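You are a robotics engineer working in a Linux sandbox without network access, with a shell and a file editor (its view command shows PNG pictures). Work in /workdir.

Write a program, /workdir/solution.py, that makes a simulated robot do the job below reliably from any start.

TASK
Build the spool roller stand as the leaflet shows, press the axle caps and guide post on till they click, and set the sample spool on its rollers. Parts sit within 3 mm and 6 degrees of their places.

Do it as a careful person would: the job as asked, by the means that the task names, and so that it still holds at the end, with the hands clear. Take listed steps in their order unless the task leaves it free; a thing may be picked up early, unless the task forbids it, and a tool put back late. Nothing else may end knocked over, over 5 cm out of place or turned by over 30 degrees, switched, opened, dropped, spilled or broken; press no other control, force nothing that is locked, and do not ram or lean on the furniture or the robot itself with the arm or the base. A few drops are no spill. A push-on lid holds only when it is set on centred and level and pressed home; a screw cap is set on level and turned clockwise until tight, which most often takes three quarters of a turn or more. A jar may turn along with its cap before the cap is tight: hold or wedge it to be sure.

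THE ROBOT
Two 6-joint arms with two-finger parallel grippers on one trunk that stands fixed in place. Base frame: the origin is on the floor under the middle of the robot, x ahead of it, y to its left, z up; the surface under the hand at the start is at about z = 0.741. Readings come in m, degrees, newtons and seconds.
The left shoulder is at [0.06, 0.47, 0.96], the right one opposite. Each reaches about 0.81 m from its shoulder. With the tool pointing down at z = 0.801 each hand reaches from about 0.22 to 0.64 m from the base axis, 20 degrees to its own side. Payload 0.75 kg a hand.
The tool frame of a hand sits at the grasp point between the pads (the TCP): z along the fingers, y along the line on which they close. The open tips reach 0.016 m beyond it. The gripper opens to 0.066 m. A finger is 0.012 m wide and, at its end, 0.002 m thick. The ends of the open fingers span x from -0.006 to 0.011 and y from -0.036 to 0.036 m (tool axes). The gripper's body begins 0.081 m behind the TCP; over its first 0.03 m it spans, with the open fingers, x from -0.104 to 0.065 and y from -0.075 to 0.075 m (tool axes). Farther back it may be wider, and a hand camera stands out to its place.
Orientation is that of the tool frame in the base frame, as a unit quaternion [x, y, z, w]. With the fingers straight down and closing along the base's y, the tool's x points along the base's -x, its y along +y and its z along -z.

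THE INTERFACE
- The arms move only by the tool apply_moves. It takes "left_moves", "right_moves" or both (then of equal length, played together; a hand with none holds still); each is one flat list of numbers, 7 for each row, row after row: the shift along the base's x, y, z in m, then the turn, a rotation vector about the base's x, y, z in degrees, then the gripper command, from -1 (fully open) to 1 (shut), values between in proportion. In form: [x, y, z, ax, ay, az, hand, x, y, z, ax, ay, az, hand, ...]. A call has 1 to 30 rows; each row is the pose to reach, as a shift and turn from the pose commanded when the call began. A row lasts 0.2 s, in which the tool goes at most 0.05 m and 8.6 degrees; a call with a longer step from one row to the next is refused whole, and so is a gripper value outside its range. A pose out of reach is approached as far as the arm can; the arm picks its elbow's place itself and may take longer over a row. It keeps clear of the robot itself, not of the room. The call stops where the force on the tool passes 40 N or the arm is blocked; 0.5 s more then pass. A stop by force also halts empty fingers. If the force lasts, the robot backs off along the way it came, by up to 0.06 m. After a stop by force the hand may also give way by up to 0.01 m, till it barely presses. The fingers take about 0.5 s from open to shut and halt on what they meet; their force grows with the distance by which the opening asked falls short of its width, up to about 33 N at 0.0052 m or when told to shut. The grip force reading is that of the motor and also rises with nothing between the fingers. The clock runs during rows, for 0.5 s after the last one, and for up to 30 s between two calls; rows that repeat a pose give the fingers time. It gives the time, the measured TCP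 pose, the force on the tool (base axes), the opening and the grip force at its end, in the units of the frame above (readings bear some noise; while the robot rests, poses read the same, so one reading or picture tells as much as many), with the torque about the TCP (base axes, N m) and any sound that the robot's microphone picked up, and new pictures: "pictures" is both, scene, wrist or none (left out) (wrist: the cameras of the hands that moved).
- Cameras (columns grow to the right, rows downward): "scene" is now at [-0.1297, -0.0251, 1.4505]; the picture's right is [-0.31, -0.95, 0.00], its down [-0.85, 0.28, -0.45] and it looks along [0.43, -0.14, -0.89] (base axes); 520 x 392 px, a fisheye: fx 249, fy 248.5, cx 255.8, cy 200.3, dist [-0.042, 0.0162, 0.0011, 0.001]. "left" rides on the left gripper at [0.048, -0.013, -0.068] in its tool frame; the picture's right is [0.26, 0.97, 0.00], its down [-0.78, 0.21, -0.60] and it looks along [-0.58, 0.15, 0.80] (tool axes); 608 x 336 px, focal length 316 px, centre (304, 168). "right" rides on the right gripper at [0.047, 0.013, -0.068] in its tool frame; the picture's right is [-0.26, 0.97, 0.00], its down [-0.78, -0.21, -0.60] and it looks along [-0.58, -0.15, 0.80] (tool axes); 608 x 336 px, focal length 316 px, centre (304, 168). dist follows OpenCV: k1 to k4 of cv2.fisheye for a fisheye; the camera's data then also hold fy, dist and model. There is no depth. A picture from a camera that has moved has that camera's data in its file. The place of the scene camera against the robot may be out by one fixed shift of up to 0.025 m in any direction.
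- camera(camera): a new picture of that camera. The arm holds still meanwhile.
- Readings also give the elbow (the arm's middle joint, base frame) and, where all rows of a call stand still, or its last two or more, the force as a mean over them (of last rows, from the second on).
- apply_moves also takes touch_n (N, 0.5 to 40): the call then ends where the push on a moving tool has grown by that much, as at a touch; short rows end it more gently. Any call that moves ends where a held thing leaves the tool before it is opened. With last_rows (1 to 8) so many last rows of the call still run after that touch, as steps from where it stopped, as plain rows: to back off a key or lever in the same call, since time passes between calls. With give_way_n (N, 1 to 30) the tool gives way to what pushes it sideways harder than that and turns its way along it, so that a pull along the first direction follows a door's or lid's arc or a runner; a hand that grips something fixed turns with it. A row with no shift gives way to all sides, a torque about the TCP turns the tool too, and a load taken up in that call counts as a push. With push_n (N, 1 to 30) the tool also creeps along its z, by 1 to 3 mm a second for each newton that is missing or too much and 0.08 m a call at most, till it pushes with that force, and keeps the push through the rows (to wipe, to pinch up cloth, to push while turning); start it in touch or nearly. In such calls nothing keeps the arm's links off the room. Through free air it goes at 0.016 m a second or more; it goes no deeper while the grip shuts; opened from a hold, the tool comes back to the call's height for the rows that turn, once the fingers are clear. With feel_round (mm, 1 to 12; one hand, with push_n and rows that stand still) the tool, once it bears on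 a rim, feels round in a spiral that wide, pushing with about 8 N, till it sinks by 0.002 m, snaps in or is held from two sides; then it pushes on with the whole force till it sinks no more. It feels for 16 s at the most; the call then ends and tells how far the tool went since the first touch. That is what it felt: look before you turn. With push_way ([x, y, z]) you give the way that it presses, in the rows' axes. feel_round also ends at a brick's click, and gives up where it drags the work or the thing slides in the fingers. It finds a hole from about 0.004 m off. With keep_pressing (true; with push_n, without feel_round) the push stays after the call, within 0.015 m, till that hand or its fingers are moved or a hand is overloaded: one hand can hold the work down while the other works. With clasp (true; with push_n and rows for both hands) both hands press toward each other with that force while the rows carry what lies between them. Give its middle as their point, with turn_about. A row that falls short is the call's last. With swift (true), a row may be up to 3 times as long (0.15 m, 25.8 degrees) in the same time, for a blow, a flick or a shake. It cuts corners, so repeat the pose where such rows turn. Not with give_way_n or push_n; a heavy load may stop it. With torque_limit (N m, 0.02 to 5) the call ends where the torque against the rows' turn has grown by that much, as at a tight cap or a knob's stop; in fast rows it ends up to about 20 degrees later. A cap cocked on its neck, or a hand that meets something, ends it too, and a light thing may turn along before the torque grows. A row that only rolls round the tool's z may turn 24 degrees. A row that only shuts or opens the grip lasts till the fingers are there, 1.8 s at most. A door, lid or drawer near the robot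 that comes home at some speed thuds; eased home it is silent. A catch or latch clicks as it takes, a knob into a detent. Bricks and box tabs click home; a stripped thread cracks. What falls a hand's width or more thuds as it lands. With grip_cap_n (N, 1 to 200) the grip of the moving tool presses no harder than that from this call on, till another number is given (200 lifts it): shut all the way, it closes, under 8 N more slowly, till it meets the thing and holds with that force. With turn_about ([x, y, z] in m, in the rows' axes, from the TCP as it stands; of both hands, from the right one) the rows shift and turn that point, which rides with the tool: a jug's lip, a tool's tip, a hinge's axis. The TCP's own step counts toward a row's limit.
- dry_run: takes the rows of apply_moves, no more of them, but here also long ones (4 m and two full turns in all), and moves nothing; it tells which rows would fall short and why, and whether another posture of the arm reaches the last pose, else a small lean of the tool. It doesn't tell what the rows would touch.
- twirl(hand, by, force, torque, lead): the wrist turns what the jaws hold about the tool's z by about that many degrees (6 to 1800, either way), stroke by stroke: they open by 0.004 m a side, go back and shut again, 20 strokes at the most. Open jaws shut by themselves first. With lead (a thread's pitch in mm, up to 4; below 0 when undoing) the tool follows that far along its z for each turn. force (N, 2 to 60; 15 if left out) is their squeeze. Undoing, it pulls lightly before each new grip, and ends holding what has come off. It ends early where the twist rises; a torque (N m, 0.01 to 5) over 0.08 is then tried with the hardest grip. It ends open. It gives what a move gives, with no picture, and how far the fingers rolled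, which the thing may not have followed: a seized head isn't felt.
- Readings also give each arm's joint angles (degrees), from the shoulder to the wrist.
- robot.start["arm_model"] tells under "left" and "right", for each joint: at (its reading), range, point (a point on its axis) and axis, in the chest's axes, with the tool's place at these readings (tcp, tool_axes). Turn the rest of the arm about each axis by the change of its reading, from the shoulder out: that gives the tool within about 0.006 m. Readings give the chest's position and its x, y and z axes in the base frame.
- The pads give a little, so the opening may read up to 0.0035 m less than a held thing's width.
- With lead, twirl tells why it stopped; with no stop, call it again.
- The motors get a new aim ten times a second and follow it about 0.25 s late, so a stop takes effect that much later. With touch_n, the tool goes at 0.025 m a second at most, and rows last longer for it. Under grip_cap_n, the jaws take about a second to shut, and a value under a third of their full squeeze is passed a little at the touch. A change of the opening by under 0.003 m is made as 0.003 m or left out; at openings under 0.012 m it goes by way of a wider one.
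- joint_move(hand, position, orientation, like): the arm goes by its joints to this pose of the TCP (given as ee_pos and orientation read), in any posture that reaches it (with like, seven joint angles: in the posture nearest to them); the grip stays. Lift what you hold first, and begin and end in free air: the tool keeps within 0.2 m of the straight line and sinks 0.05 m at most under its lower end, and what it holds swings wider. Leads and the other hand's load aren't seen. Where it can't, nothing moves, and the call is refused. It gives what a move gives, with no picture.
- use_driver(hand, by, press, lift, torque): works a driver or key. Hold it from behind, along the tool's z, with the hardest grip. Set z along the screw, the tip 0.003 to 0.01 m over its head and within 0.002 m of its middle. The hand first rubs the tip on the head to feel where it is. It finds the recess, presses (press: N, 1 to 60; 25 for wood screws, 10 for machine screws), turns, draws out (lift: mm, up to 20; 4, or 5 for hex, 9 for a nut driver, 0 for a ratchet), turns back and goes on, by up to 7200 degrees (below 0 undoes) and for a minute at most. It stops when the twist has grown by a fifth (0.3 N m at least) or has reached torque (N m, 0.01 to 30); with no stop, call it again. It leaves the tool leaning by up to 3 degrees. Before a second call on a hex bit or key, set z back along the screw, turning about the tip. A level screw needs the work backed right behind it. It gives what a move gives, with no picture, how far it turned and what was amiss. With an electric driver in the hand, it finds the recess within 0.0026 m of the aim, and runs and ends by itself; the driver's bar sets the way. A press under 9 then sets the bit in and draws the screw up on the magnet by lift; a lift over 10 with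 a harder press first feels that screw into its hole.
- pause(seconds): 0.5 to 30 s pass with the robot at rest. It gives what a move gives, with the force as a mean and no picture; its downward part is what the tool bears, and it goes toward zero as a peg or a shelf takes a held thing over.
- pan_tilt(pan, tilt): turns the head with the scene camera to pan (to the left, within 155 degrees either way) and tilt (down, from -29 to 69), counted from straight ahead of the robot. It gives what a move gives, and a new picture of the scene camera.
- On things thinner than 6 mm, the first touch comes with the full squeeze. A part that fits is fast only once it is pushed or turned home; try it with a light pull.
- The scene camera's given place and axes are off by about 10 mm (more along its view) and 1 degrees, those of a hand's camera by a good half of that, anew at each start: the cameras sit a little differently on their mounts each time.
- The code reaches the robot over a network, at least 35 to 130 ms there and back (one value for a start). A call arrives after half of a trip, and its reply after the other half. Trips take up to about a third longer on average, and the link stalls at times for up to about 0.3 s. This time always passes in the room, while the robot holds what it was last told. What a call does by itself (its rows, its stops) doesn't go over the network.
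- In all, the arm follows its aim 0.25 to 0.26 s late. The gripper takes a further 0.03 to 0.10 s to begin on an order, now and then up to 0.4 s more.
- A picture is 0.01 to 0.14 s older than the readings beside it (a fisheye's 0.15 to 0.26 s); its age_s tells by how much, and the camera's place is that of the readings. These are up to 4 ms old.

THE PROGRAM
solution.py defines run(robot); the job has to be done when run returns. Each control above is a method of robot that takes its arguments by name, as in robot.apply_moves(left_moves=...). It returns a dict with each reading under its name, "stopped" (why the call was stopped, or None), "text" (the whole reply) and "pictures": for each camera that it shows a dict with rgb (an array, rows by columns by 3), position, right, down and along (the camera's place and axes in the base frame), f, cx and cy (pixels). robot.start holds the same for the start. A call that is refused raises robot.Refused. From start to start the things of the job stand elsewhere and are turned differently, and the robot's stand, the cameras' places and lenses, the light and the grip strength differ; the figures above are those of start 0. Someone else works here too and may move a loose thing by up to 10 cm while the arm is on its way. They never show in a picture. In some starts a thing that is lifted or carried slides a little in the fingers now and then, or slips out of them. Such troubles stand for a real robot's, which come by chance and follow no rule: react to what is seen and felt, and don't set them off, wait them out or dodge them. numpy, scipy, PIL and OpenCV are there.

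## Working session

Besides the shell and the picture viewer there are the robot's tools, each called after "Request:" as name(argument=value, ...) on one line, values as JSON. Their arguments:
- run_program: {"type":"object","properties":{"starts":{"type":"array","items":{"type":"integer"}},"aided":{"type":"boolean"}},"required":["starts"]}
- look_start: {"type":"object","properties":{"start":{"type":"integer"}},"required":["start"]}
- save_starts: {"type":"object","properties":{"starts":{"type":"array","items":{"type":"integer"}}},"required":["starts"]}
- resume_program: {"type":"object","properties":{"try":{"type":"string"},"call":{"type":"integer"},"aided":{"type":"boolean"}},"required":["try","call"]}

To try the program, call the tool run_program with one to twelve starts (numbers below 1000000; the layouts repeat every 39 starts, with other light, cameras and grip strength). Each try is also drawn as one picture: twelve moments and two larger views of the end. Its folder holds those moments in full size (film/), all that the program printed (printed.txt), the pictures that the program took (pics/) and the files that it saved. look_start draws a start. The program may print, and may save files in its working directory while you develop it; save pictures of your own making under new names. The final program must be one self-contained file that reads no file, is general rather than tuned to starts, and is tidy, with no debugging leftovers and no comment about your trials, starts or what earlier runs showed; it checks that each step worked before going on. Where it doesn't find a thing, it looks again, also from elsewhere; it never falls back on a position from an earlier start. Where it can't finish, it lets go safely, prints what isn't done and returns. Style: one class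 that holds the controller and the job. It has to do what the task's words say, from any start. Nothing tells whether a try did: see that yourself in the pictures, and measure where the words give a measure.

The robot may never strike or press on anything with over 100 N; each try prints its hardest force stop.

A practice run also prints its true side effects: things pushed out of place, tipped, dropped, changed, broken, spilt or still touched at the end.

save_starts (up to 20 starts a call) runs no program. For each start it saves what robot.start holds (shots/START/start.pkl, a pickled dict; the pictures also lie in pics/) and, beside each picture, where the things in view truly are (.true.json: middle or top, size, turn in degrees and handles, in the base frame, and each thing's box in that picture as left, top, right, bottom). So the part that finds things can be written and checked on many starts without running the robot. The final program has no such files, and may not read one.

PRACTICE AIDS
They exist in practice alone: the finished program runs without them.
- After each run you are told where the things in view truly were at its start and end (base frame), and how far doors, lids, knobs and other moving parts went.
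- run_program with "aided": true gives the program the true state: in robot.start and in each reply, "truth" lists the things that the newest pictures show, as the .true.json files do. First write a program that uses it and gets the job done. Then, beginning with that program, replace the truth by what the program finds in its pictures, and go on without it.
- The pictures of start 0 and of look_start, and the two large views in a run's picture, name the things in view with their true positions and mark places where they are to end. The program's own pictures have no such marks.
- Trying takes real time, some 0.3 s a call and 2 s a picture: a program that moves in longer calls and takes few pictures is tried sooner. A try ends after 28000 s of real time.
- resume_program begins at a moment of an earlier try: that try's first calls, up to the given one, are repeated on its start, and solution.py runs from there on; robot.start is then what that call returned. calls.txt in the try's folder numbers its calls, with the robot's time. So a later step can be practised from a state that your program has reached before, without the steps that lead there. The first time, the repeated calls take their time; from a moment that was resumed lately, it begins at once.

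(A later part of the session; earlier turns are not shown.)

```bash
cd /workdir && cp -r src /tmp/src_c11 && cat > /tmp/e.py <<'E'
exec(open('/workdir/tools/ed.py').read())
fn('route','''
    def route(self, arm, goal, leeway=15 * MM):
        """Joint angles along the lowest way to a tool pose that touches nothing, or None.

        The leeway is kept from the other hand.
        """
        def is_free(T):
            margin = min(15 * MM, 0.2 * norm(ends - apply(T, FINGERTIPS), axis=1).min())
            return all(is_clear(arm.side, T, round(arm.width / MM), bodies, self.table, min(margin, most), loads)
                       for bodies, most in obstacles)

        loads = placed(self.group(arm.load), inv(arm.pose) @ arm.load.pose) if arm.load else []
        obstacles = (self.bodies(arm.load) + self.fence, np.inf), (self.hand(self.other(arm)), leeway)
        ends = np.array([apply(T, FINGERTIPS) for T in (arm.pose, goal)])
        for height in 0, 0.08, 0.11, 0.15, 0.2, 0.26, 0.32:
            knots = [arm.q, inverse(arm.side, goal)]
            for T in arm.pose, goal:
                rise = self.table + height - T[2, 3]
                if rise > 0:
                    above = pose(rise * (Z + 0.25 * unit(SHOULDER[arm.side] - T[:3, 3]) * [1, 1, 0])) @ T
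                    knots.insert(-1, np.clip(inverse(arm.side, above), JOINT_LOW, JOINT_HIGH))
            if all(is_free(forward(arm.side, q)) for a, b in zip(knots, knots[1:])
                   for q in np.linspace(a, b, 2 + int(2 * row_count(arm.side, a, b)))[1:]):
                return knots[1:]
        return None
''')
sub('''            knots = self.route(arm, goal)
        if knots is None:
            raise''','''            knots = self.route(arm, goal) or self.route(arm, goal, 2 * MM)
        if knots is None:
            raise''')
sub('''        for cap in self.things[-2:]:
            if cap.pose[:3, 0] @ behind[:3, 0] < 0:
                print('dbg hole WRONG')
                cap.pose = cap.pose @ at(turn=Z * 180)
''','')
E
python3 /tmp/e.py && ./build.sh && sed -i 's/print(b.route(arm,goal) is not None)/print([b.route(arm,goal,m*MM) is not None for m in (15,5,4,3,2,0)])/; /for nm,o/,+1d' /tmp/a.py && python3 /tmp/a.py
cat > tools/x18.py <<'E'

_press = Builder.press_home
def tru(b, arm, y):
    b.look(arm); T = LAST.truth; B = [t for t in T if t['name'] == 'roller stand base'][0]; o = ''
    F = inv(pose([*B['centre'][:2], B['foot_top_z'][0]], Z * B['yaw'] * DEG))
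    for n, x in ('black axle cap', -52), ('steel axle', 0), ('blue bearing', -36), ('flanged roller', 0):
        P = [np.r_[apply(F, t['centre']) / MM - [0, y, 24], t['tilt'] - 90] for t in T if t['name'] == n]
        if P: o += n[-3:] + str(min(P, key=lambda p: norm(p[:3] - X * x)).round())
    return o
def press_home(self, number, out, ratchets=()):
    step = STEPS[number]; y = step.seat[1, 3] / MM
    step.presses = flange_vices(y, -58.5, RAD)
    plan = self.pressing(number, self.base.pose, ()); arm, grip = self.arms[plan.side], plan.grip; eye = self.other(arm)
    self.park(arm); p = apply(self.base.pose, np.array([-48, y, 28]) * MM); tools, costs = self.viewpoints(eye, p, .11)
    costs -= 14 * abs(unit((tools @ eye.mount)[:, :3, 3] - p) @ plan.way[0][:3, 0])
    print('dbg eye', self.go_first(eye, p, tools, costs, [b for T in plan.way for b in hand_bodies(T, OPEN)]), (grip.tool[:3, 2]).round(2))
    self.reach_for(arm, grip); self.approach(arm, self.base.pose @ grip.at(out))
    def log(s): print('dbg', s, round(self.reply[arm.side + '_grip_force']), round((arm.width - grip.shut) / MM, 1), (apply(inv(self.base.pose) @ arm.pose, FINGERTIPS) / MM).round(1), tru(self, eye, y))
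    log('A'); arm.stay, way = arm.q, self.base.pose[:3, :3] @ step.way; snaps = self.snaps
    self.brace(arm, DOWN * np.cross(way, np.cross(arm.pose[:3, 2], way))); log('B')
    while self.snaps == snaps and arm.opening > grip.shut / MM - 11:
        self.set_fingers(arm, arm.opening - 3.2); log('C')
    if MORE:
        self.set_fingers(arm, 4); log('D'); self.robot.pause(seconds=3); log('D')
    self.set_fingers(arm, grip.opening); self.release(arm); log('E')
    raise KeyError
Builder.press_home = press_home
E
echo "RAD, DOWN, MORE = 0, 14, 1" > /tmp/p.py; python3 tools/resume.py 094_start6 p9 tools/x18.py /tmp/p.py
```

```text
right 1.6594022641042574 [ 0.1 -0.7  0.1 -0.3 -0.3 -0.1] 0.0223 22 [ 379.  -17.  747.   -0.   -0. -104.]
[False, False, False, False, False, True]
right 0.7522919568618902 [ 0.4  0.3 -0.5 -0.3  0.1  0.2] 0.0224 22 [ 317.  -39.  739.   -0.   -1. -104.]
[False, True, True, True, True, True]
094_start6 call 1552
```

```bash
cd /workdir && cp /tmp/src_c11/70_control.py src/ && cat > /tmp/e.py <<'E'
exec(open('/workdir/tools/ed.py').read())
sub('''        for height in 0, 0.08, 0.11, 0.15, 0.2, 0.26, 0.32:
            knots''','''        for swerve, height in product((0, 0.06), (0, 0.08, 0.11, 0.15, 0.2, 0.26, 0.32)):
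            knots''')
sub('''                    above = pose(rise * (Z + 0.25 * unit(SHOULDER[arm.side] - T[:3, 3]) * [1, 1, 0])) @ T
''','''                    home, apart = unit(np.array([SHOULDER[arm.side] - T[:3, 3], (T - self.other(arm).pose)[:3, 3]]))
                    above = pose(rise * Z + (0.25 * rise * home + swerve * apart) * [1, 1, 0]) @ T
''')
E
python3 /tmp/e.py && ./build.sh && sed -i 's/print(\[b.route.*/print(b.route(arm,goal) is not None)/' /tmp/a.py && python3 /tmp/a.py;  python3 tools/resume.py 094_start6 p9 tools/x18.py /tmp/p.py
```

```text
right 1.6594022641042574 [ 0.1 -0.7  0.1 -0.3 -0.3 -0.1] 0.0223 22 [ 379.  -17.  747.   -0.   -0. -104.]
False
right 0.7522919568618902 [ 0.4  0.3 -0.5 -0.3  0.1  0.2] 0.0224 22 [ 317.  -39.  739.   -0.   -1. -104.]
False
094_start6 call 1552
```

```bash
cd /workdir && ./build.sh && cat >> /tmp/a.py <<'E'
    def cl(T): return max([m for m in range(-4,40,1) if is_clear(arm.side,T,66,b.hand(h),0,m*MM)],default=-9)
    W=lambda T: apply(T,-Z*.12)
    for nm,d in ('up',Z),('back',-goal[:3,2]),('apart',unit((goal-h.pose)[:3,3])),('wapart',unit(W(goal)-W(h.pose))),('sh',unit(SHOULDER[arm.side]-goal[:3,3])):
        print(nm,d.round(1),[cl(pose(d*s*MM)@goal) for s in (0,10,20,40,60,80,120)])
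    print(goal[2,3]-b.table,(twist(arm.pose)/U6).round())
E
python3 /tmp/a.py;  python3 tools/resume.py 094_start6 p9 tools/x18.py /tmp/p.py
```

```text
right 1.6594022641042574 [ 0.1 -0.7  0.1 -0.3 -0.3 -0.1] 0.0223 22 [ 379.  -17.  747.   -0.   -0. -104.]
False
up [0. 0. 1.] [6, 2, 1, 4, 10, 15, 19]
back [ 0.6 -0.2  0.8] [6, 6, 6, 10, 21, 28, 39]
apart [ 0.3 -1.   0.1] [6, 10, 16, 29, 39, 39, 39]
wapart [ 0.5 -0.8 -0.1] [6, 11, 15, 28, 36, 39, 39]
sh [-0.6 -0.7  0.3] [6, 9, 16, 27, 23, 22, 39]
0.054968323106019845 [ 330. -420. 1039.    1. -180.    0.]
right 0.7522919568618902 [ 0.4  0.3 -0.5 -0.3  0.1  0.2] 0.0224 22 [ 317.  -39.  739.   -0.   -1. -104.]
False
up [0. 0. 1.] [5, 3, 3, 7, 12, 16, 19]
back [ 0.6 -0.2  0.8] [5, 6, 5, 11, 21, 29, 39]
apart [ 0.3 -1.   0.1] [5, 10, 17, 30, 39, 39, 39]
wapart [ 0.5 -0.8 -0.1] [5, 11, 14, 27, 35, 39, 39]
sh [-0.7 -0.7  0.3] [5, 11, 15, 25, 19, 19, 39]
0.05613198640696615 [ 329. -420. 1038.   -0. -180.   -0.]
094_start6 call 1552
```

```bash
cd /workdir && ./build.sh && grep -n "swerve" solution.py | head -3; sed -i '/def cl(T)/,$d' /tmp/a.py && cat >> /tmp/a.py <<'E'
    ic=globals().setdefault('ic',is_clear)
    def is_clear(side,T,o,obs,tab,m,loads):
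        r=ic(side,T,o,obs,tab,m,loads)
        if not r: print((gap(goal,T)[:3]/MM).round(),round(m/MM,1),[k-len(obs) for k,x in enumerate(obs) if not ic(side,T,o,[x],0,m)],end='; ')
        return r
    b.route(arm,goal); is_clear=ic; print()
E
python3 /tmp/a.py;  python3 tools/resume.py 094_start6 p9 tools/x18.py /tmp/p.py
```

```text
963:        for swerve, height in product((0, 0.06), (0, 0.08, 0.11, 0.15, 0.2, 0.26, 0.32)):
969:                    above = pose(rise * Z + (0.25 * rise * home + swerve * apart) * [1, 1, 0]) @ T
1480:        Home is the tool's pose on the base with the part in its seat. The soft arm would swerve if it were
right 1.6594022641042574 [ 0.1 -0.7  0.1 -0.3 -0.3 -0.1] 0.0223 22 [ 379.  -17.  747.   -0.   -0. -104.]
False
[ 32. -75.  85.] 15.0 [-15]; [ 23. -70.  92.] 15.0 [-15]; [  9. -52.  94.] 15.0 [-15]; [-15. -17.  95.] 15.0 [-1]; [-10. -13.  92.] 15.0 [-15, -1]; [ -7. -10.  97.] 15.0 [-1]; [ 0. -1. 40.] 8.0 [-1]; [ 32. -75.  85.] 15.0 [-15]; [  25. -113.   84.] 15.0 [-15]; [  17. -107.   95.] 15.0 [-15]; [  5. -89. 107.] 15.0 [-15]; [  2. -54. 100.] 15.0 [-15]; [  3. -42. 108.] 15.0 [-15]; [  5. -27.  95.] 15.0 [-15]; 
right 0.7522919568618902 [ 0.4  0.3 -0.5 -0.3  0.1  0.2] 0.0224 22 [ 317.  -39.  739.   -0.   -1. -104.]
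False
[ 22. -71.  88.] 15.0 [-15]; [ 13. -55.  83.] 15.0 [-15]; [  3. -49.  95.] 15.0 [-15]; [-16. -16.  94.] 15.0 [-1]; [-11. -12.  92.] 15.0 [-1]; [ -8. -10.  96.] 15.0 [-1]; [-4. -6. 99.] 15.0 [-1]; [ 22. -71.  88.] 15.0 [-15]; [  18. -108.   86.] 15.0 [-15]; [ 10. -92.  85.] 15.0 [-15]; [ -0. -74.  94.] 15.0 [-15]; [  0. -53.  99.] 15.0 [-15]; [  1. -41. 107.] 15.0 [-15]; [  4. -33. 112.] 15.0 [-15]; 
094_start6 call 1552
```

```bash
cd /workdir && cat > /tmp/e.py <<'E'
exec(open('/workdir/tools/ed.py').read())
sub('''    def route(self, arm, goal):
        """Joint angles along the lowest way to a tool pose that touches nothing, or None."""''','''    def route(self, arm, goal, margin=15 * MM):
        """Joint angles along the lowest way to a tool pose that keeps a margin from everything, or None."""''')
sub('product((0, 0.06), (0, 0.08','product((0, 0.04), (0, 0.08')
sub('min(15 * MM, 0.2 * norm(ends','min(margin, 0.2 * norm(ends')
sub('''            knots = self.route(arm, goal)
        if knots is None:
            raise''','''            knots = self.route(arm, goal) or self.route(arm, goal, 7 * MM) or self.route(arm, goal, 2 * MM)
        if knots is None:
            raise''')
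E
python3 /tmp/e.py && ./build.sh && sed -i '/ic=globals/,$d; s/print(b.route(arm,goal) is not None)/print([b.route(arm,goal,m*MM) is not None for m in (15,7,2)])/' /tmp/a.py && python3 /tmp/a.py;  python3 tools/resume.py 094_start6 p9 tools/x18.py /tmp/p.py
```

```text
right 1.6594022641042574 [ 0.1 -0.7  0.1 -0.3 -0.3 -0.1] 0.0223 22 [ 379.  -17.  747.   -0.   -0. -104.]
[False, True, True]
right 0.7522919568618902 [ 0.4  0.3 -0.5 -0.3  0.1  0.2] 0.0224 22 [ 317.  -39.  739.   -0.   -1. -104.]
[True, True, True]
094_start6 call 1552
```

Request:
resume_program(try="094_start6", call=1552, aided=true)

```text
start 6: the program ran to its end; ended at 2225 s after 56 calls; force stops 0; side effects: none; picture: runs/095_start6/film.png
truly, at the start (base frame, m): roller stand base middle [0.426, 0.017, 0.75], turned 69.0 degrees; blue bearing middle [0.457, 0.209, 0.758], turned -160.0 degrees; blue bearing middle [0.482, 0.142, 0.758], turned -160.0 degrees; blue bearing middle [0.518, 0.232, 0.758], turned -160.0 degrees; blue bearing middle [0.543, 0.164, 0.758], turned -160.0 degrees; flanged roller middle [0.596, 0.223, 0.76], turned -160.0 degrees; flanged roller middle [0.662, 0.247, 0.76], turned -160.0 degrees; steel axle middle [0.466, -0.205, 0.756], turned -16.0 degrees; steel axle middle [0.517, -0.218, 0.756], turned -16.0 degrees; small sample spool middle [0.623, -0.242, 0.812], turned -14.0 degrees; black axle cap middle [0.368, 0.296, 0.747], turned 88.0 degrees; black axle cap middle [0.364, 0.213, 0.747], turned 125.0 degrees; filament guide post middle [0.394, -0.127, 0.771], turned -72.0 degrees; axle rack middle [0.571, -0.229, 0.747], turned -104.0 degrees; planet gear middle [0.552, -0.401, 0.75], turned -86.0 degrees; bearing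 rack middle [0.568, 0.212, 0.748], turned -70.0 degrees
truly, at the end (base frame, m): roller stand base middle [0.408, 0.04, 0.75], turned -79.0 degrees; blue bearing middle [0.46, 0.086, 0.762], turned 23.0 degrees; blue bearing middle [0.474, 0.017, 0.762], turned 8.0 degrees; blue bearing middle [0.381, 0.071, 0.762], turned 34.0 degrees; blue bearing middle [0.395, 0.0, 0.762], turned 9.0 degrees; flanged roller middle [0.466, 0.052, 0.761], turned -169.0 degrees; flanged roller middle [0.388, 0.035, 0.761], turned -169.0 degrees; steel axle middle [0.467, 0.05, 0.762], turned 11.0 degrees; steel axle middle [0.389, 0.034, 0.762], turned 11.0 degrees; small sample spool middle [0.623, -0.242, 0.812], turned -14.0 degrees; black axle cap middle [0.378, 0.086, 0.762], turned -168.0 degrees; black axle cap middle [0.456, 0.104, 0.761], turned -169.0 degrees; bearing rack middle [0.565, 0.216, 0.748], turned -70.0 degrees; axle rack middle [0.571, -0.229, 0.747], turned -104.0 degrees
EXC KeyError() ['build:1821', 'persist:1806', 'mount:1778', 'press_home:1856']
53 calls 13 pics 2225.0 s; real 116
```

```bash
cd /workdir; python3 tools/ev.py 095_start6 0 100 '^(PRINT|TEXT)' | cut -c1-200; python3 tools/pics.py 095_start6 3 0.55 20-60
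```

```text
6 seat 9 [-3.3 .3 -.2] 1.3 
10 dbg eye True [.34 0 -.94] 
25 dbg A 0 9.3 [-42.6 -20.6 28.8] cap[-55 0 0 0]xle[1 0 0 0]ing[-35 0 0 6]ler[-1 0 -1 0] 
27 dbg B 1 9.6 [-43.4 -21.8 26.8] cap[-55 0 -1 0]xle[1 0 0 0]ing[-36 -1 0 6]ler[-1 0 -1 0] 
29 dbg C 1 6.1 [-42.1 -22.3 27.3] cap[-54 0 -1 0]xle[1 0 0 0]ing[-36 -1 0 6]ler[-1 0 -1 0] 
31 dbg C 5 4.4 [-41.9 -22.5 27.4] cap[-53 0 -1 1]xle[1 0 0 0]ing[-36 -1 0 6]ler[-1 0 0 -2] 
33 dbg C 7 1.6 [-42.7 -22.6 27.7] cap[-53 0 0 0]xle[1 0 0 0]ing[-36 -1 0 6]ler[-1 0 0 -2] 
35 dbg C 15 .9 [-42.4 -22.5 27.9] cap[-53 0 0 -1]xle[1 0 0 0]ing[-36 -1 0 6]ler[-1 0 0 -2] 
36 TEXT heard: snap 
37 dbg C 20 -.9 [-42.1 -22.6 28.2] cap[-52 0 0 -2]xle[1 0 0 0]ing[-35 0 0 6]ler[-1 0 0 -2] 
39 dbg D 30 -1.5 [-42.2 -22.7 28.2] cap[-50 -1 0 -2]xle[2 0 0 0]ing[-35 -1 0 6]ler[-1 0 -1 -2] 
41 dbg D 30 -1.5 [-42.2 -22.7 28.2] cap[-50 -1 0 -2]xle[2 0 -1 0]ing[-35 -1 0 6]ler[-1 0 -1 -2] 
53 dbg E 0 18.4 [-60.2 -22.5 68.8] cap[-51 -1 0 0]xle[2 0 0 0]ing[-36 -1 0 6]ler[1 -1 -1 0] 
53 EXC KeyError() ['build:1821', 'persist:1806', 'mount:1778', 'press_home:1856'] 
53 53 calls 13 pics 2225 s; real 116 
```

```bash
cd /workdir && cat > /tmp/e.py <<'E'
exec(open('/workdir/tools/ed.py').read())
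sub('flange_vices(y, -58, 4)','flange_vices(y, -58.5, 0)')
fn('ratchet','''
    def hook(self, plan):
        """Sets a fingertip down on a roller behind its far flange, and bears on it; returns the arm that does."""
        arm, way = self.arms[plan.side], self.base.pose[:3, 0]
        self.park(self.other(arm))
        self.reach_for(arm, plan.grip)
        self.approach(arm, self.base.pose @ plan.grip.tool)
        arm.stay = arm.q
        self.brace(arm, 15 * np.cross(way, np.cross(arm.pose[:3, 2], way)))
        return arm

    def ratchet(self, arm):
        """Draws a far bearing onto the axle by its play in the pocket; tells whether the fingers caught it."""
        opening = arm.opening
        self.set_fingers(arm, 4)
        caught = arm.width > 8 * MM
        self.set_fingers(arm, opening)
        self.brace(arm, arm.push[:3])
        return caught
''')
fn('squeeze','''
    def press_axle(self, plan, out):
        """Shuts the fingers on an axle's head like a vice till they get no further; returns the way that is left.

        The hand follows as they close. They can push the axle through one tight bearing, but not through
        two at once, so they take turns with the other hand's ratchet.
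        """
        arm, grip, helper, stalls = self.arms[plan.side], plan.grip, self.hook(plan.ratchet), 0
        self.reach_for(arm, grip)
        self.approach(arm, self.base.pose @ grip.at(min(out, (OPEN - 3) * MM - grip.shut)))
        while out > -6 * MM and stalls < (4 if out > -MM else 2):
            before, hardest = arm.width, arm.opening < arm.width / MM - 10.5
            if not hardest:
                self.set_fingers(arm, arm.opening - 3.2)
            elif not self.ratchet(helper):
                break
            out = arm.width - grip.shut
            self.drive(arm, inverse(arm.side, self.base.pose @ grip.at(out)), free=False)
            stalls = stalls + hardest if before - arm.width < 0.25 * MM else 0
            print('dbg vice', 'r' * int(hardest), round(self.reply[arm.side + '_grip_force']), round(out / MM, 1))
        arm.push = wrench(-Z * 6)
        self.drive(arm, inverse(arm.side, pose(-Z * 1.5 * MM) @ arm.pose), free=False)
        self.set_fingers(arm, arm.width / MM - 2.5)
        self.release(arm)
        self.release(helper)
        return max(out + 2 * MM, 0)

    def press_cap(self, plan, out):
        """Squeezes a cap toward the roller's flange, harder and harder till it snaps; returns the way that is left."""
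        arm, snaps = self.hook(plan), self.snaps
        while self.snaps == snaps and arm.opening > plan.grip.shut / MM - 14 and arm.width > plan.grip.shut - 4 * MM:
            self.set_fingers(arm, arm.opening - 3.2)
            print('dbg vice', round(self.reply[arm.side + '_grip_force']), round((arm.width - plan.grip.shut) / MM, 1))
        self.ease_off()
        self.glide(arm, arm.pose @ pose(-Z * 15 * MM * (arm.width < plan.grip.shut - 4 * MM)), free=False)
        self.release(arm)
        return out * (self.snaps == snaps)

    def press_post(self, plan, out):
        """Presses on top of the post with shut fingers till it snaps; returns the way that is left."""
        arm, snaps = self.arms[plan.side], self.snaps
        self.park(self.other(arm))
        self.reach_for(arm, plan.grip)
        self.approach(arm, self.base.pose @ pose(Z * out) @ plan.grip.tool)
        self.feed(arm, STEPS[self.done], plan.grip.tool, -12 * MM, 32)
        self.release(arm)
        return out * (self.snaps == snaps)
''')
fn('press_home','''
    def press_home(self, number, out):
        """Presses a step's part, which stands so far out of its seat, all the way in."""
        step, plan = STEPS[number], self.pressing(number, self.base.pose)
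        if not plan:
            raise RuntimeError(f'no hand can press the {step.kind.name} home')
        press = self.press_axle if step.kind is AXLE else self.press_cap if step.kind is CAP else self.press_post
        left = press(plan, out)
        self.parts[number].pose[:3, 3] = apply(self.base.pose, step.seat[:3, 3] + step.way * left)
''')
sub('''def pressing(self, number, base, ratchets):
        """The best hand and grip for pressing a step's part home, and one of the ratchets if there are any; or None."""
''','''def pressing(self, number, base):
        """The best hand and grip for pressing a step's part home, and one of its ratchets if it has any; or None."""
        ratchets = STEPS[number].ratchets
''')
sub('self.pressing(number, base, step.ratchets)','self.pressing(number, base)')
sub('self.press_home(number, out, step.ratchets)','self.press_home(number, out)')
E
python3 /tmp/e.py && python3 tools/resume.py 094_start6 p9; python3 - <<'E'
import json,glob
f=sorted(glob.glob('/workdir/shots/6/*.true.json')+glob.glob('/workdir/shots/6/pics/*.true.json'))
for g in f[:3]:
    j=json.load(open(g)); 
    for t in (j['things'] if isinstance(j,dict) else j):
        if 'post' in t['name'] or 'spool' in t['name']: print({k:v for k,v in t.items() if k!='box'})
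E
```

```text
094_start6 call 1552
{'name': 'small sample spool', 'centre': [0.623, -0.242, 0.812], 'size': [0.14, 0.14, 0.045], 'yaw': -14.0, 'tilt': 90, 'foot_top_z': [0.74, 0.884]}
{'name': 'filament guide post', 'centre': [0.394, -0.127, 0.771], 'size': [0.02, 0.012, 0.067], 'yaw': -72.0, 'tilt': 0, 'foot_top_z': [0.738, 0.805]}
{'name': 'small sample spool', 'centre': [0.623, -0.242, 0.812], 'size': [0.14, 0.14, 0.045], 'yaw': -14.0, 'tilt': 90, 'foot_top_z': [0.74, 0.884]}
{'name': 'filament guide post', 'centre': [0.394, -0.127, 0.771], 'size': [0.02, 0.012, 0.067], 'yaw': -72.0, 'tilt': 0, 'foot_top_z': [0.738, 0.805]}
{'name': 'small sample spool', 'centre': [0.623, -0.242, 0.812], 'size': [0.14, 0.14, 0.045], 'yaw': -14.0, 'tilt': 90, 'foot_top_z': [0.74, 0.884]}
{'name': 'filament guide post', 'centre': [0.394, -0.127, 0.771], 'size': [0.02, 0.012, 0.067], 'yaw': -72.0, 'tilt': 0, 'foot_top_z': [0.738, 0.805]}
```

Request:
resume_program(try="094_start6", call=1552, aided=true)

```text
start 6: the program ran to its end; ended at 2250 s after 63 calls; force stops 0; side effects: none; picture: runs/096_start6/film.png
truly, at the start (base frame, m): roller stand base middle [0.426, 0.017, 0.75], turned 69.0 degrees; blue bearing middle [0.457, 0.209, 0.758], turned -160.0 degrees; blue bearing middle [0.482, 0.142, 0.758], turned -160.0 degrees; blue bearing middle [0.518, 0.232, 0.758], turned -160.0 degrees; blue bearing middle [0.543, 0.164, 0.758], turned -160.0 degrees; flanged roller middle [0.596, 0.223, 0.76], turned -160.0 degrees; flanged roller middle [0.662, 0.247, 0.76], turned -160.0 degrees; steel axle middle [0.466, -0.205, 0.756], turned -16.0 degrees; steel axle middle [0.517, -0.218, 0.756], turned -16.0 degrees; small sample spool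 middle [0.623, -0.242, 0.812], turned -14.0 degrees; black axle cap middle [0.368, 0.296, 0.747], turned 88.0 degrees; black axle cap middle [0.364, 0.213, 0.747], turned 125.0 degrees; filament guide post middle [0.394, -0.127, 0.771], turned -72.0 degrees; axle rack middle [0.571, -0.229, 0.747], turned -104.0 degrees; planet gear middle [0.552, -0.401, 0.75], turned -86.0 degrees; bearing rack middle [0.568, 0.212, 0.748], turned -70.0 degrees
truly, at the end (base frame, m): roller stand base middle [0.408, 0.039, 0.75], turned -79.0 degrees; blue bearing middle [0.46, 0.086, 0.762], turned 23.0 degrees; blue bearing middle [0.474, 0.016, 0.762], turned 8.0 degrees; blue bearing middle [0.382, 0.07, 0.762], turned 39.0 degrees; blue bearing middle [0.395, 0.0, 0.762], turned -13.0 degrees; flanged roller middle [0.467, 0.052, 0.761], turned -168.0 degrees; flanged roller middle [0.388, 0.036, 0.761], turned -169.0 degrees; steel axle middle [0.467, 0.05, 0.762], turned 11.0 degrees; steel axle middle [0.389, 0.034, 0.762], turned 11.0 degrees; small sample spool middle [0.623, -0.242, 0.812], turned -14.0 degrees; black axle cap middle [0.378, 0.089, 0.762], turned -178.0 degrees; black axle cap middle [0.456, 0.103, 0.761], turned -170.0 degrees; filament guide post middle [0.43, -0.181, 0.772], turned -120.0 degrees; bearing rack middle [0.565, 0.216, 0.748], turned -70.0 degrees; ring gear middle [0.445, -0.501, 0.75], turned -93.0 degrees; red bearing middle [0.341, -0.606, 0.741], turned -93.0 degrees
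trouble: 9 no hand can press the axle home
trouble: 9 no hand can press the axle home
trouble: 9 no hand can press the axle home
trouble: 9 no hand can press the axle home
trouble: 9 no hand can press the axle home
trouble: 9 no hand can press the axle home
trouble: 9 no hand can press the axle home
EXC RuntimeError(RuntimeError('no hand can press the axle home')) ['build:1840', 'persist:1830']
60 calls 20 pics 2249.5 s; real 72
```

```bash
cd /workdir && cat > /tmp/e.py <<'E'
exec(open('/workdir/tools/ed.py').read())
sub('''        ratchets = STEPS[number].ratchets
''','''        ratchets = STEPS[number].ratchets if number >= self.done else ()
''')
sub('plan.grip, self.hook(plan.ratchet), 0','plan.grip, plan.ratchet and self.hook(plan.ratchet), 0')
sub('elif not self.ratchet(helper):','elif not (helper and self.ratchet(helper)):')
sub('''        self.release(arm)
        self.release(helper)
        return max(out''','''        self.release(arm)
        if helper:
            self.release(helper)
        return max(out''')
sub('''        self.reach_for(arm, grip)
        self.approach(arm, self.base.pose @ grip.at(''','''        self.reach_for(arm, grip)
        self.approach(arm, self.base.pose @ grip.at(''')
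sub('''        self.set_fingers(arm, grip.opening)
        self.travel(arm, self.base.pose @ grip.tool @ BACK_OFF)''','''        if not self.other(arm).engaged:
            self.park(self.other(arm))
        self.set_fingers(arm, grip.opening)
        self.travel(arm, self.base.pose @ grip.tool @ BACK_OFF)''')
sub('''        self.park(self.other(arm))
        self.reach_for(arm, plan.grip)
        self.approach(arm, self.base.pose @ plan.grip.tool)''','''        self.reach_for(arm, plan.grip)
        self.approach(arm, self.base.pose @ plan.grip.tool)''')
sub('''        self.park(self.other(arm))
        self.reach_for(arm, plan.grip)
''','''        self.reach_for(arm, plan.grip)
''')
E
python3 /tmp/e.py && cat > /tmp/p.py <<'E'
_un = unsnap
def unsnap(b, d):
    _un(b, d)
    for t in b.things: t.pressed = False
E
python3 tools/resume.py 094_start6 p9 /tmp/p.py
```

```text
094_start6 call 1552Traceback (most recent call last):
  File "<string>", line 1, in <module>
    import solution
  File "/workdir/solution.py", line 1851, in <module>
    _un = unsnap
          ^^^^^^
NameError: name 'unsnap' is not defined
```

```bash
cd /workdir && fsub(){ python3 - <<'E'
exec(open('/workdir/tools/ed.py').read())
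fsub('/workdir/tools/hook.py',"vars(t).setdefault('pressed', 0)","t.pressed = False")
E
}; fsub; python3 tools/resume.py 094_start6 p9
```

```text
094_start6 call 1552
```

Request:
resume_program(try="094_start6", call=1552, aided=true)

```text
start 6: the program ran to its end; ended at 2417 s after 203 calls; force stops 0; side effects: none; picture: runs/097_start6/film.png
truly, at the start (base frame, m): roller stand base middle [0.426, 0.017, 0.75], turned 69.0 degrees; blue bearing middle [0.457, 0.209, 0.758], turned -160.0 degrees; blue bearing middle [0.482, 0.142, 0.758], turned -160.0 degrees; blue bearing middle [0.518, 0.232, 0.758], turned -160.0 degrees; blue bearing middle [0.543, 0.164, 0.758], turned -160.0 degrees; flanged roller middle [0.596, 0.223, 0.76], turned -160.0 degrees; flanged roller middle [0.662, 0.247, 0.76], turned -160.0 degrees; steel axle middle [0.466, -0.205, 0.756], turned -16.0 degrees; steel axle middle [0.517, -0.218, 0.756], turned -16.0 degrees; small sample spool middle [0.623, -0.242, 0.812], turned -14.0 degrees; black axle cap middle [0.368, 0.296, 0.747], turned 88.0 degrees; black axle cap middle [0.364, 0.213, 0.747], turned 125.0 degrees; filament guide post middle [0.394, -0.127, 0.771], turned -72.0 degrees; axle rack middle [0.571, -0.229, 0.747], turned -104.0 degrees; planet gear middle [0.552, -0.401, 0.75], turned -86.0 degrees; bearing rack middle [0.568, 0.212, 0.748], turned -70.0 degrees
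truly, at the end (base frame, m): roller stand base middle [0.408, 0.039, 0.75], turned -79.0 degrees; blue bearing middle [0.46, 0.086, 0.762], turned 23.0 degrees; blue bearing middle [0.381, 0.07, 0.762], turned 35.0 degrees; flanged roller middle [0.467, 0.052, 0.761], turned -169.0 degrees; flanged roller middle [0.388, 0.035, 0.761], turned -169.0 degrees; steel axle middle [0.467, 0.05, 0.762], turned 11.0 degrees; steel axle middle [0.389, 0.034, 0.762], turned 11.0 degrees; small sample spool middle [0.428, 0.042, 0.832], turned 11.0 degrees; black axle cap middle [0.378, 0.086, 0.762], turned -169.0 degrees; black axle cap middle [0.456, 0.103, 0.761], turned -170.0 degrees; filament guide post middle [0.342, 0.026, 0.778], turned -79.0 degrees; ring gear middle [0.445, -0.501, 0.75], turned -93.0 degrees; red bearing middle [0.341, -0.606, 0.741], turned -93.0 degrees; planet gear middle [0.552, -0.401, 0.75], turned -86.0 degrees; planet gear middle [0.573, -0.477, 0.75], turned -93.0 degrees; planet gear middle [0.631, -0.42, 0.75], turned -79.0 degrees
200 calls 20 pics 2417.1 s; real 273
```

```bash
cd /workdir && python3 tools/ev.py 097_start6 0 300 | cut -c1-130 | grep -v '> \(rel\|clo\)'
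```

```text
0 > mount 9 
3 f0 lies base .82/719 d [0 -1.3 .1 -.1 -.1 -.3] err[8.9 .8 -1.1] 
6 f1 tie base .81/640 d [-.3 -.3 -.6 -.1 .1 .1] err[8.6 .5 -1.7] 
6 f2 lies axle cap .78/169 d [-.3 1.4 .1 .2 -1.6 -.3] err[8.8 .7 -1.7] tilt 90 
6 seat 9 [-3.3 .3 -.2] 1.4 
6 > press_home 9 .0032562133013842288 
10 f3 reac base .62/456 d [-.5 0 -.1 -.2 .2 .3] err[8.4 .8 -1.2] 
21 dbg vice 2 6.1 
22 dbg vice 3 4.4 
23 dbg vice 9 1.9 
24 dbg vice 14 .9 
25 TEXT heard: snap 
25 dbg vice 20 -.9 
36 > mount 9 
41 f4 lies base .80/719 d [.5 .2 .1 .1 -.2 -.3] err[8.9 1 -1.1] 
44 f5 tie base .81/637 d [-.6 -.2 -.3 .1 .2 -.2] err[8.3 .8 -1.4] 
44 f6 lies axle cap .75/172 d [.2 .2 -.1 .4 -1.2 -.3] err[9.3 .9 -1.5] tilt 90 
44 seat 9 [-.1 .3 0] 1.6 
44 > mount 10 
44 > seize guide post guide post 
50 f7 seiz guide post .95/119 d [.1 .1 0 -.1 -.1 -1.2] err[8.9 .2 -.9] 
60 width 11.2 grasp err [.5 .7 .7 -.1 -.2 .3] 
63 > line_up right guide post 
74 f8 gaug base .74/278 d [-.6 -.7 0 0 0 .1] err[8.3 .2 -1.1] 
74 f9 gaug base .62/470 d [.8 .4 -.4 -.2 .3 0] err[9.2 .6 -1.5] 
74 f10 gaug base .59/347 d [0 0 .4 0 0 0] err[9.2 .6 -1.1] 
74 f11 tie base .75/272 d [-1.2 -.4 0 .1 0 0] err[8 .2 -1.1] 
74 f12 insp guide post .78/133 d [-.3 -.1 0 0 -1.1 -2.1] err[9.8 .2 -.5] tilt 1 
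89 > mount 10 
93 f13 lies base .83/545 d [-.2 .7 .3 .2 -.2 -.1] err[9 1.3 -.9] 
96 f14 tie base .80/646 d [-.5 .3 -.2 .4 -.2 .1] err[8.5 1.6 -1.1] 
96 f15 lies guide post 1.00/137 d [-.3 -.6 -.6 .3 -.1 -.4] err[9.5 1.2 -1.1] 
96 seat 10 [.1 .2 2.2] .5 
96 > press_home 10 .0022006400412577444 
100 f16 reac base .75/547 d [-.1 -.1 -.3 .1 .1 -.1] err[8.9 1.2 -1.1] 
111 dbg feed 0:2.1 
112 dbg feed 2:-.9 
113 dbg feed 1:-2.4 
114 dbg feed 1:-2.4 
115 dbg feed 3:-2.3 
116 dbg feed 5:-2.3 
117 dbg feed 7:-2.3 
118 dbg feed 9:-2.6 
119 dbg feed 11:-2.7 
120 TEXT heard: snap 
120 dbg feed 13:-3.5 
129 > mount 10 
135 f17 lies base .87/354 d [.4 -.4 .3 -.2 -.3 -.2] err[9.2 .9 -.9] 
138 f18 tie base .78/579 d [-.4 -.1 -.2 0 .4 .1] err[8.8 .8 -1.1] 
138 f19 lies guide post .97/141 d [0 0 .6 0 -.3 .7] err[9.3 1.1 -1.9] 
138 seat 10 [0 -.1 .6] .2 
138 > mount 11 
138 > seize spool spool 
141 f20 seiz axle rack .69/104 d [.5 -.1 .1 .2 .1 0] err[10.1 .6 -.4] 
141 f21 seiz spool .78/67 d [.8 -.4 .2 0 0 -.3] err[10.3 .2 -.1] tilt 90 
151 width 44.8 grasp err [1.1 -.7 2 0 .1 -.4] 
154 > line_up right spool 
166 f22 gaug base .76/344 d [.2 -.3 .2 .2 0 -.3] err[9.4 .6 -.7] 
166 f23 gaug base NONE 
166 f24 gaug base NONE 
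166 f25 tie base .77/346 d [0 .2 0 .2 0 0] err[9.4 .8 -.7] 
166 f26 insp spool .82/155 d [-.3 -.8 .2 0 .1 .4] err[8.7 .5 -.9] tilt 90 
185 > mount 11 
195 f27 lies base .81/399 d [-.2 1 -.5 .3 .4 .4] err[9.3 1.6 -1.2] 
198 f28 tie base .74/393 d [-.4 -.5 -.1 .1 0 .1] err[8.9 1.1 -1.3] 
198 f29 lies spool .79/272 d [.1 -.1 -.3 -.3 1.2 .1] err[8.8 1.6 -.9] tilt 90 
198 seat 11 [.6 -.5 -1.7] .3 
200 200 calls 20 pics 2417.1 s; real 273 
```

View /workdir/runs/097_start6/film.png

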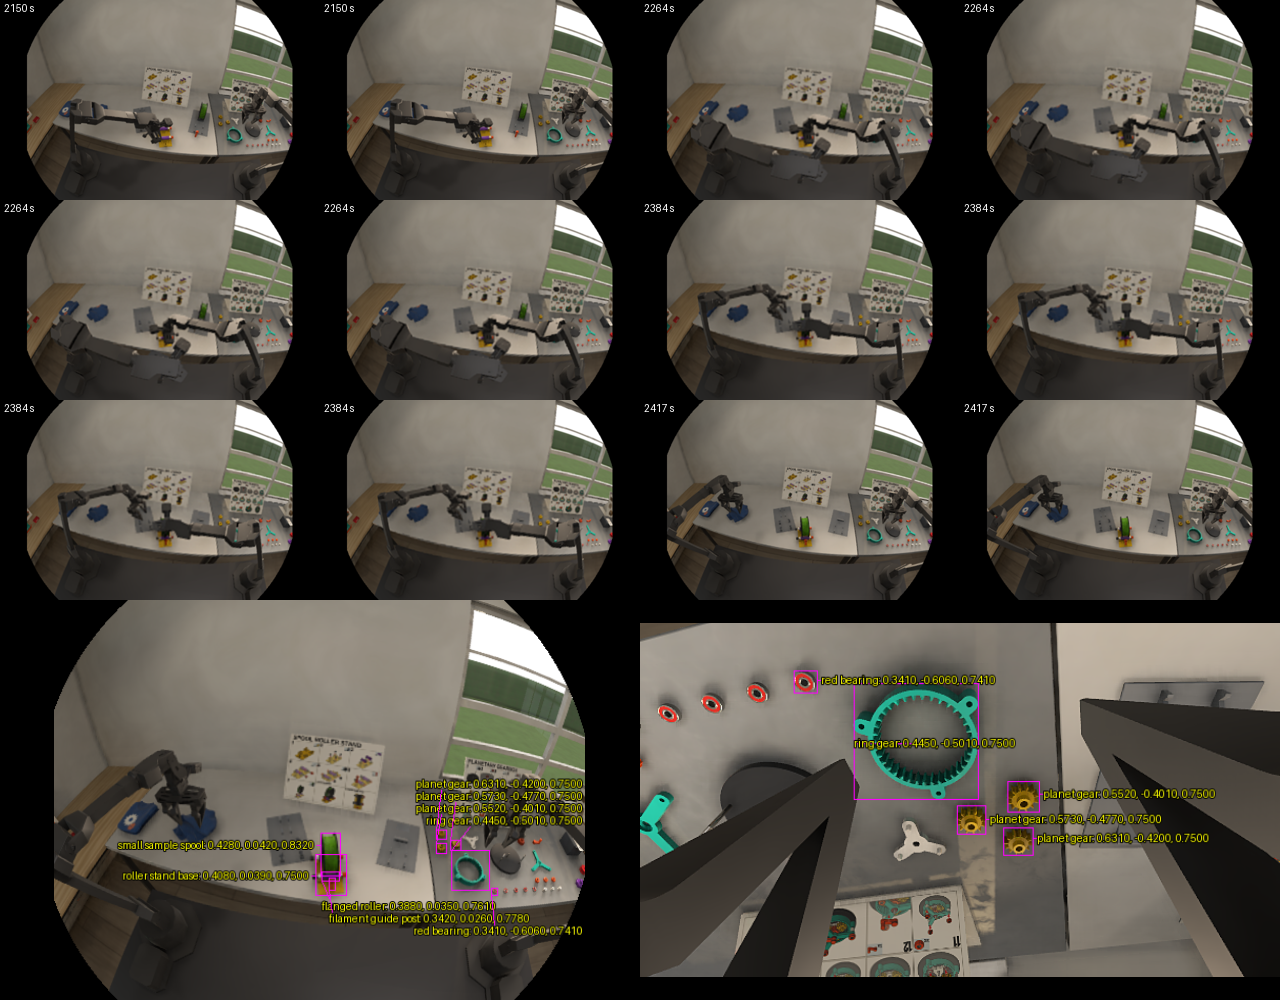

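```bash
cd /workdir && grep -H -E "left the tool|slipped|thud" runs/*/ev.txt | grep -v "trouble: [0-9]* stopped" | sed 's/runs\///; s/\/ev.txt://; s/  */ /g; s/; the commanded.*//' | cut -c1-110; python3 tools/ev.py 094_start18 0 400 . | cut -c1-120 | head -50
```

```text
067_start3 358 583.9 TEXT stopped (left hand): the held thing left the tool
067_start7 736 1056.5 TEXT stopped (right hand): the held thing left the tool
067_start7 802 1128.7 TEXT stopped in row 6 (right hand): the held thing left the tool
070_start3 119 228.1 TEXT stopped in row 22 (right hand): the held thing left the tool
070_start3 121 229.7 PRINT EXC RuntimeError('stopped in row 22 (right hand): the held thing left the tool
071_start1 129 974.7 TEXT heard: thud
071_start1 132 977.4 TEXT stopped (right hand): the held thing left the tool
074_start2 192 978.0 TEXT stopped in row 3 (right hand): the held thing left the tool
074_start2 334 1146.8 TEXT stopped (right hand): the held thing left the tool
079_start2 72 1374.9 TEXT stopped in row 1 (left hand): the held thing left the tool
079_start2 113 1436.2 TEXT stopped in row 3 (left hand): the held thing left the tool
079_start2 168 1519.7 TEXT stopped (left hand): the held thing left the tool
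079_start2 269 1642.5 TEXT stopped (left hand): the held thing left the tool
079_start2 366 1760.9 TEXT stopped in row 1 (left hand): the held thing left the tool
079_start2 454 1879.5 TEXT stopped in row 6 (left hand): the held thing left the tool
079_start2 560 2011.1 TEXT stopped (left hand): the held thing left the tool
079_start2 562 2012.7 PRINT EXC RuntimeError(RuntimeError('stopped (left hand): the held thing left the tool
088_start0 350 546.2 TEXT stopped (left hand): the held thing left the tool
090_start0 17 919.6 TEXT stopped (right hand): the held thing left the tool
091_start0 181 1060.2 TEXT stopped in row 2 (right hand): the held thing left the tool
092_start0 82 978.9 TEXT stopped (right hand): the held thing left the tool
094_start1 918 1363.1 PRINT trouble: 7 the axle slipped out of the fingers
094_start1 919 1363.7 TEXT stopped (right hand): the held thing left the tool
094_start8 551 870.8 TEXT stopped (right hand): the held thing left the tool
21 sfit 0 sightings base .84/136 d [1 -16.6 -12.6 1.7 2.3 5.7] err[-23.9 -19.1 -14.6] 
21 sfit 1 sightings base .68/136 d [10.3 -3.7 -17.4 1.1 1.4 5.7] err[-14.2 -5.1 -19.4] 
21 sfit 2 sightings base .15/153 d [-.7 -17.7 -14.1 1.9 3.5 -6.5] err[-47.8 -26.1 -16.1] 
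21 > calibrate_arms .29 .19 6 
24 sfit 3 sightings base 1.00/267 d [8.5 -1.4 -10.7 1.8 2 -4.1] err[-5.3 11.5 -12.7] 
24 sfit 4 sightings base .62/268 d [6.2 -3 -10.4 .7 1.2 5.3] err[-4.8 11.5 -12.4] 
24 sfit 5 sightings base .17/253 d [3.6 -5.4 -5.9 -3 2.7 -2.3] err[-.8 7.7 -7.9] 
28 sfit 6 sightings base .97/247 d [-.2 -3.7 -8 1.5 2 -3.3] err[-1.5 11.5 -10] 
28 sfit 7 sightings base .53/218 d [-2.5 -7.4 -12.4 -3.1 -3.6 -3.4] err[-.6 11 -14.4] 
28 sfit 8 sightings base .10/280 d [3.4 -4 -6.5 2.6 1.4 1] err[4.6 8.1 -8.5] 
31 sfit 9 sightings base 1.00/212 d [5.4 -2.1 -9.3 1.9 1.2 -2.7] err[2.9 20.6 -11.3] 
31 sfit 10 sightings base .59/214 d [4.4 -1.5 -4.1 1.8 -4.3 8.1] err[2.8 21.8 -6.1] 
31 sfit 11 sightings base .17/219 d [-2.6 -.5 -.5 -3.4 1.7 -.8] err[-1.4 20 -2.5] 
34 sfit 12 sightings base .99/210 d [8.5 -5 -9.3 1.5 .4 -2.4] err[12.5 20.1 -11.3] 
34 sfit 13 sightings base .57/208 d [3.5 -8.1 -2.4 1.4 -9.5 10.8] err[14.1 24.1 -4.4] 
34 sfit 14 sightings base .16/219 d [-5.9 -2.2 1.6 -2.4 .7 6.3] err[4.4 24.2 -.4] 
38 sfit 15 sightings base 1.00/261 d [3.7 1.5 -6.5 1.9 1.5 -3] err[-.1 15.6 -8.5] 
38 sfit 16 sightings base .66/258 d [3.4 -.8 -6 2.1 1.1 7] err[-.2 15.6 -8] 
38 sfit 17 sightings base .14/276 d [5.7 2.5 -.3 2.1 4 -4.4] err[3.9 20.3 -2.3] 
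42 sfit 18 sightings base 1.00/239 d [1.7 -1.5 -3.7 1.4 .2 -2.1] err[10.5 17.2 -5.7] 
42 sfit 19 sightings base .79/204 d [4.1 1.2 -3 1.4 .1 -2.1] err[25.7 54.1 -5] 
42 sfit 20 sightings base .19/214 d [6.3 -19.3 -22.6 .3 3.1 9.7] err[33.6 29.1 -24.6] 
48 sfit 21 sightings base 1.00/273 d [.9 -.6 -4.6 -.9 3.4 -1.6] err[-9.7 -6.4 -6.6] 
48 sfit 22 sightings base .59/260 d [-1 -3.2 -6 2.8 -1.2 -1.5] err[-9.9 -8.1 -8] 
48 sfit 23 sightings base .09/257 d [-1.7 2.4 .9 -.3 5.3 -.8] err[-9.1 -1.2 -1.1] 
52 sfit 24 sightings base .99/277 d [-.9 -.1 -5.9 -2.3 3.3 -3.9] err[-6.5 -18 -7.9] 
52 sfit 25 sightings base .45/272 d [-1.8 -2.9 -6.4 4.7 -5.3 -3.4] err[-7.8 -20.8 -8.4] 
52 sfit 26 sightings base .09/257 d [-1.7 2.8 -5 -1.8 -1.2 4.5] err[-7.6 -14.2 -7] 
57 sfit 27 sightings base 1.00/277 d [3 1.8 -13 -2.1 3.4 -3] err[-6.4 -12.8 -15] 
57 sfit 28 sightings base .62/262 d [-.3 -1.8 -20 7.2 -.5 -2.9] err[-7.2 -14.6 -22] 
57 sfit 29 sightings base .10/253 d [1.7 6.2 -4 1.4 2.1 -.1] err[-4.8 -7.6 -6] 
61 sfit 30 sightings base .74/202 d [6.9 16.2 -36.1 1.7 .9 5.9] err[.4 -7.4 -38.1] 
61 sfit 31 sightings base .99/224 d [7.8 14.9 -18.3 -2.3 2.8 5.7] err[-4.2 -18.6 -20.3] 
61 sfit 32 sightings base .09/259 d [6.7 10.8 -11.2 2.6 1.7 -1.5] err[-10.1 -17.3 -13.2] 
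64 sfit 33 sightings base .99/264 d [3.7 1.7 -6.8 -2.1 4.2 -3.3] err[-10.5 -19.3 -8.8] 
64 sfit 34 sightings base .63/258 d [3.5 -2.1 -12.7 -1.1 -1 -2.5] err[-7.9 -20.8 -14.7] 
64 sfit 35 sightings base .11/245 d [1.9 4.4 -13.9 4.1 4.8 -1.2] err[-4.4 -18.2 -15.9] 
67 sfit 36 sightings base .78/162 d [3.7 11.1 -17 4.7 .9 -.8] err[-14.2 30 -19] 
67 sfit 37 sightings base .97/173 d [-2.1 -2.3 2.1 1.3 1.7 -1] err[-19.1 15.8 .1] 
67 sfit 38 sightings base .11/193 d [-3.1 -4.1 12.2 3.4 .3 1.1] err[-15.9 11.9 10.2] 
72 sfit 39 sightings base .85/135 d [1.1 -16.7 -12.6 1.7 2.3 5.7] err[-23.8 -18.7 -14.6] 
72 sfit 40 sightings base .69/136 d [9 -2.4 -14.7 1 2.3 5.5] err[-15.5 -3.2 -16.7] 
72 sfit 41 sightings base .11/160 d [5.5 -22.3 -18.1 4 -.8 -.5] err[-41.7 -30.2 -20.1] 
75 sfit 42 sightings base 1.00/267 d [8.4 -1.4 -10.7 1.8 2 -4.2] err[-5.5 11.4 -12.7] 
75 sfit 43 sightings base .61/264 d [9.1 -3.4 -10.4 -1.1 -3.9 5.7] err[-2.8 10.1 -12.4] 
75 sfit 44 sightings base .16/249 d [3 -3.9 -4.7 -3.7 5 -4.5] err[-1.5 9.1 -6.7] 
79 sfit 45 sightings base .99/249 d [0 -3.1 -8.2 1.4 2.1 -3.4] err[-1.5 11.5 -10.2] 
79 sfit 46 sightings base .52/220 d [-1.5 -8.2 -13.2 -3.6 -3.9 -3.4] err[-.5 11 -15.2] 
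79 sfit 47 sightings base .10/282 d [4.2 -4.3 -6.9 1.7 2.5 .5] err[4.5 8.7 -8.9] 
82 sfit 48 sightings base 1.00/213 d [3.9 -2.2 -8.9 2 1.2 -2.6] err[3.1 20.5 -10.9] 
```

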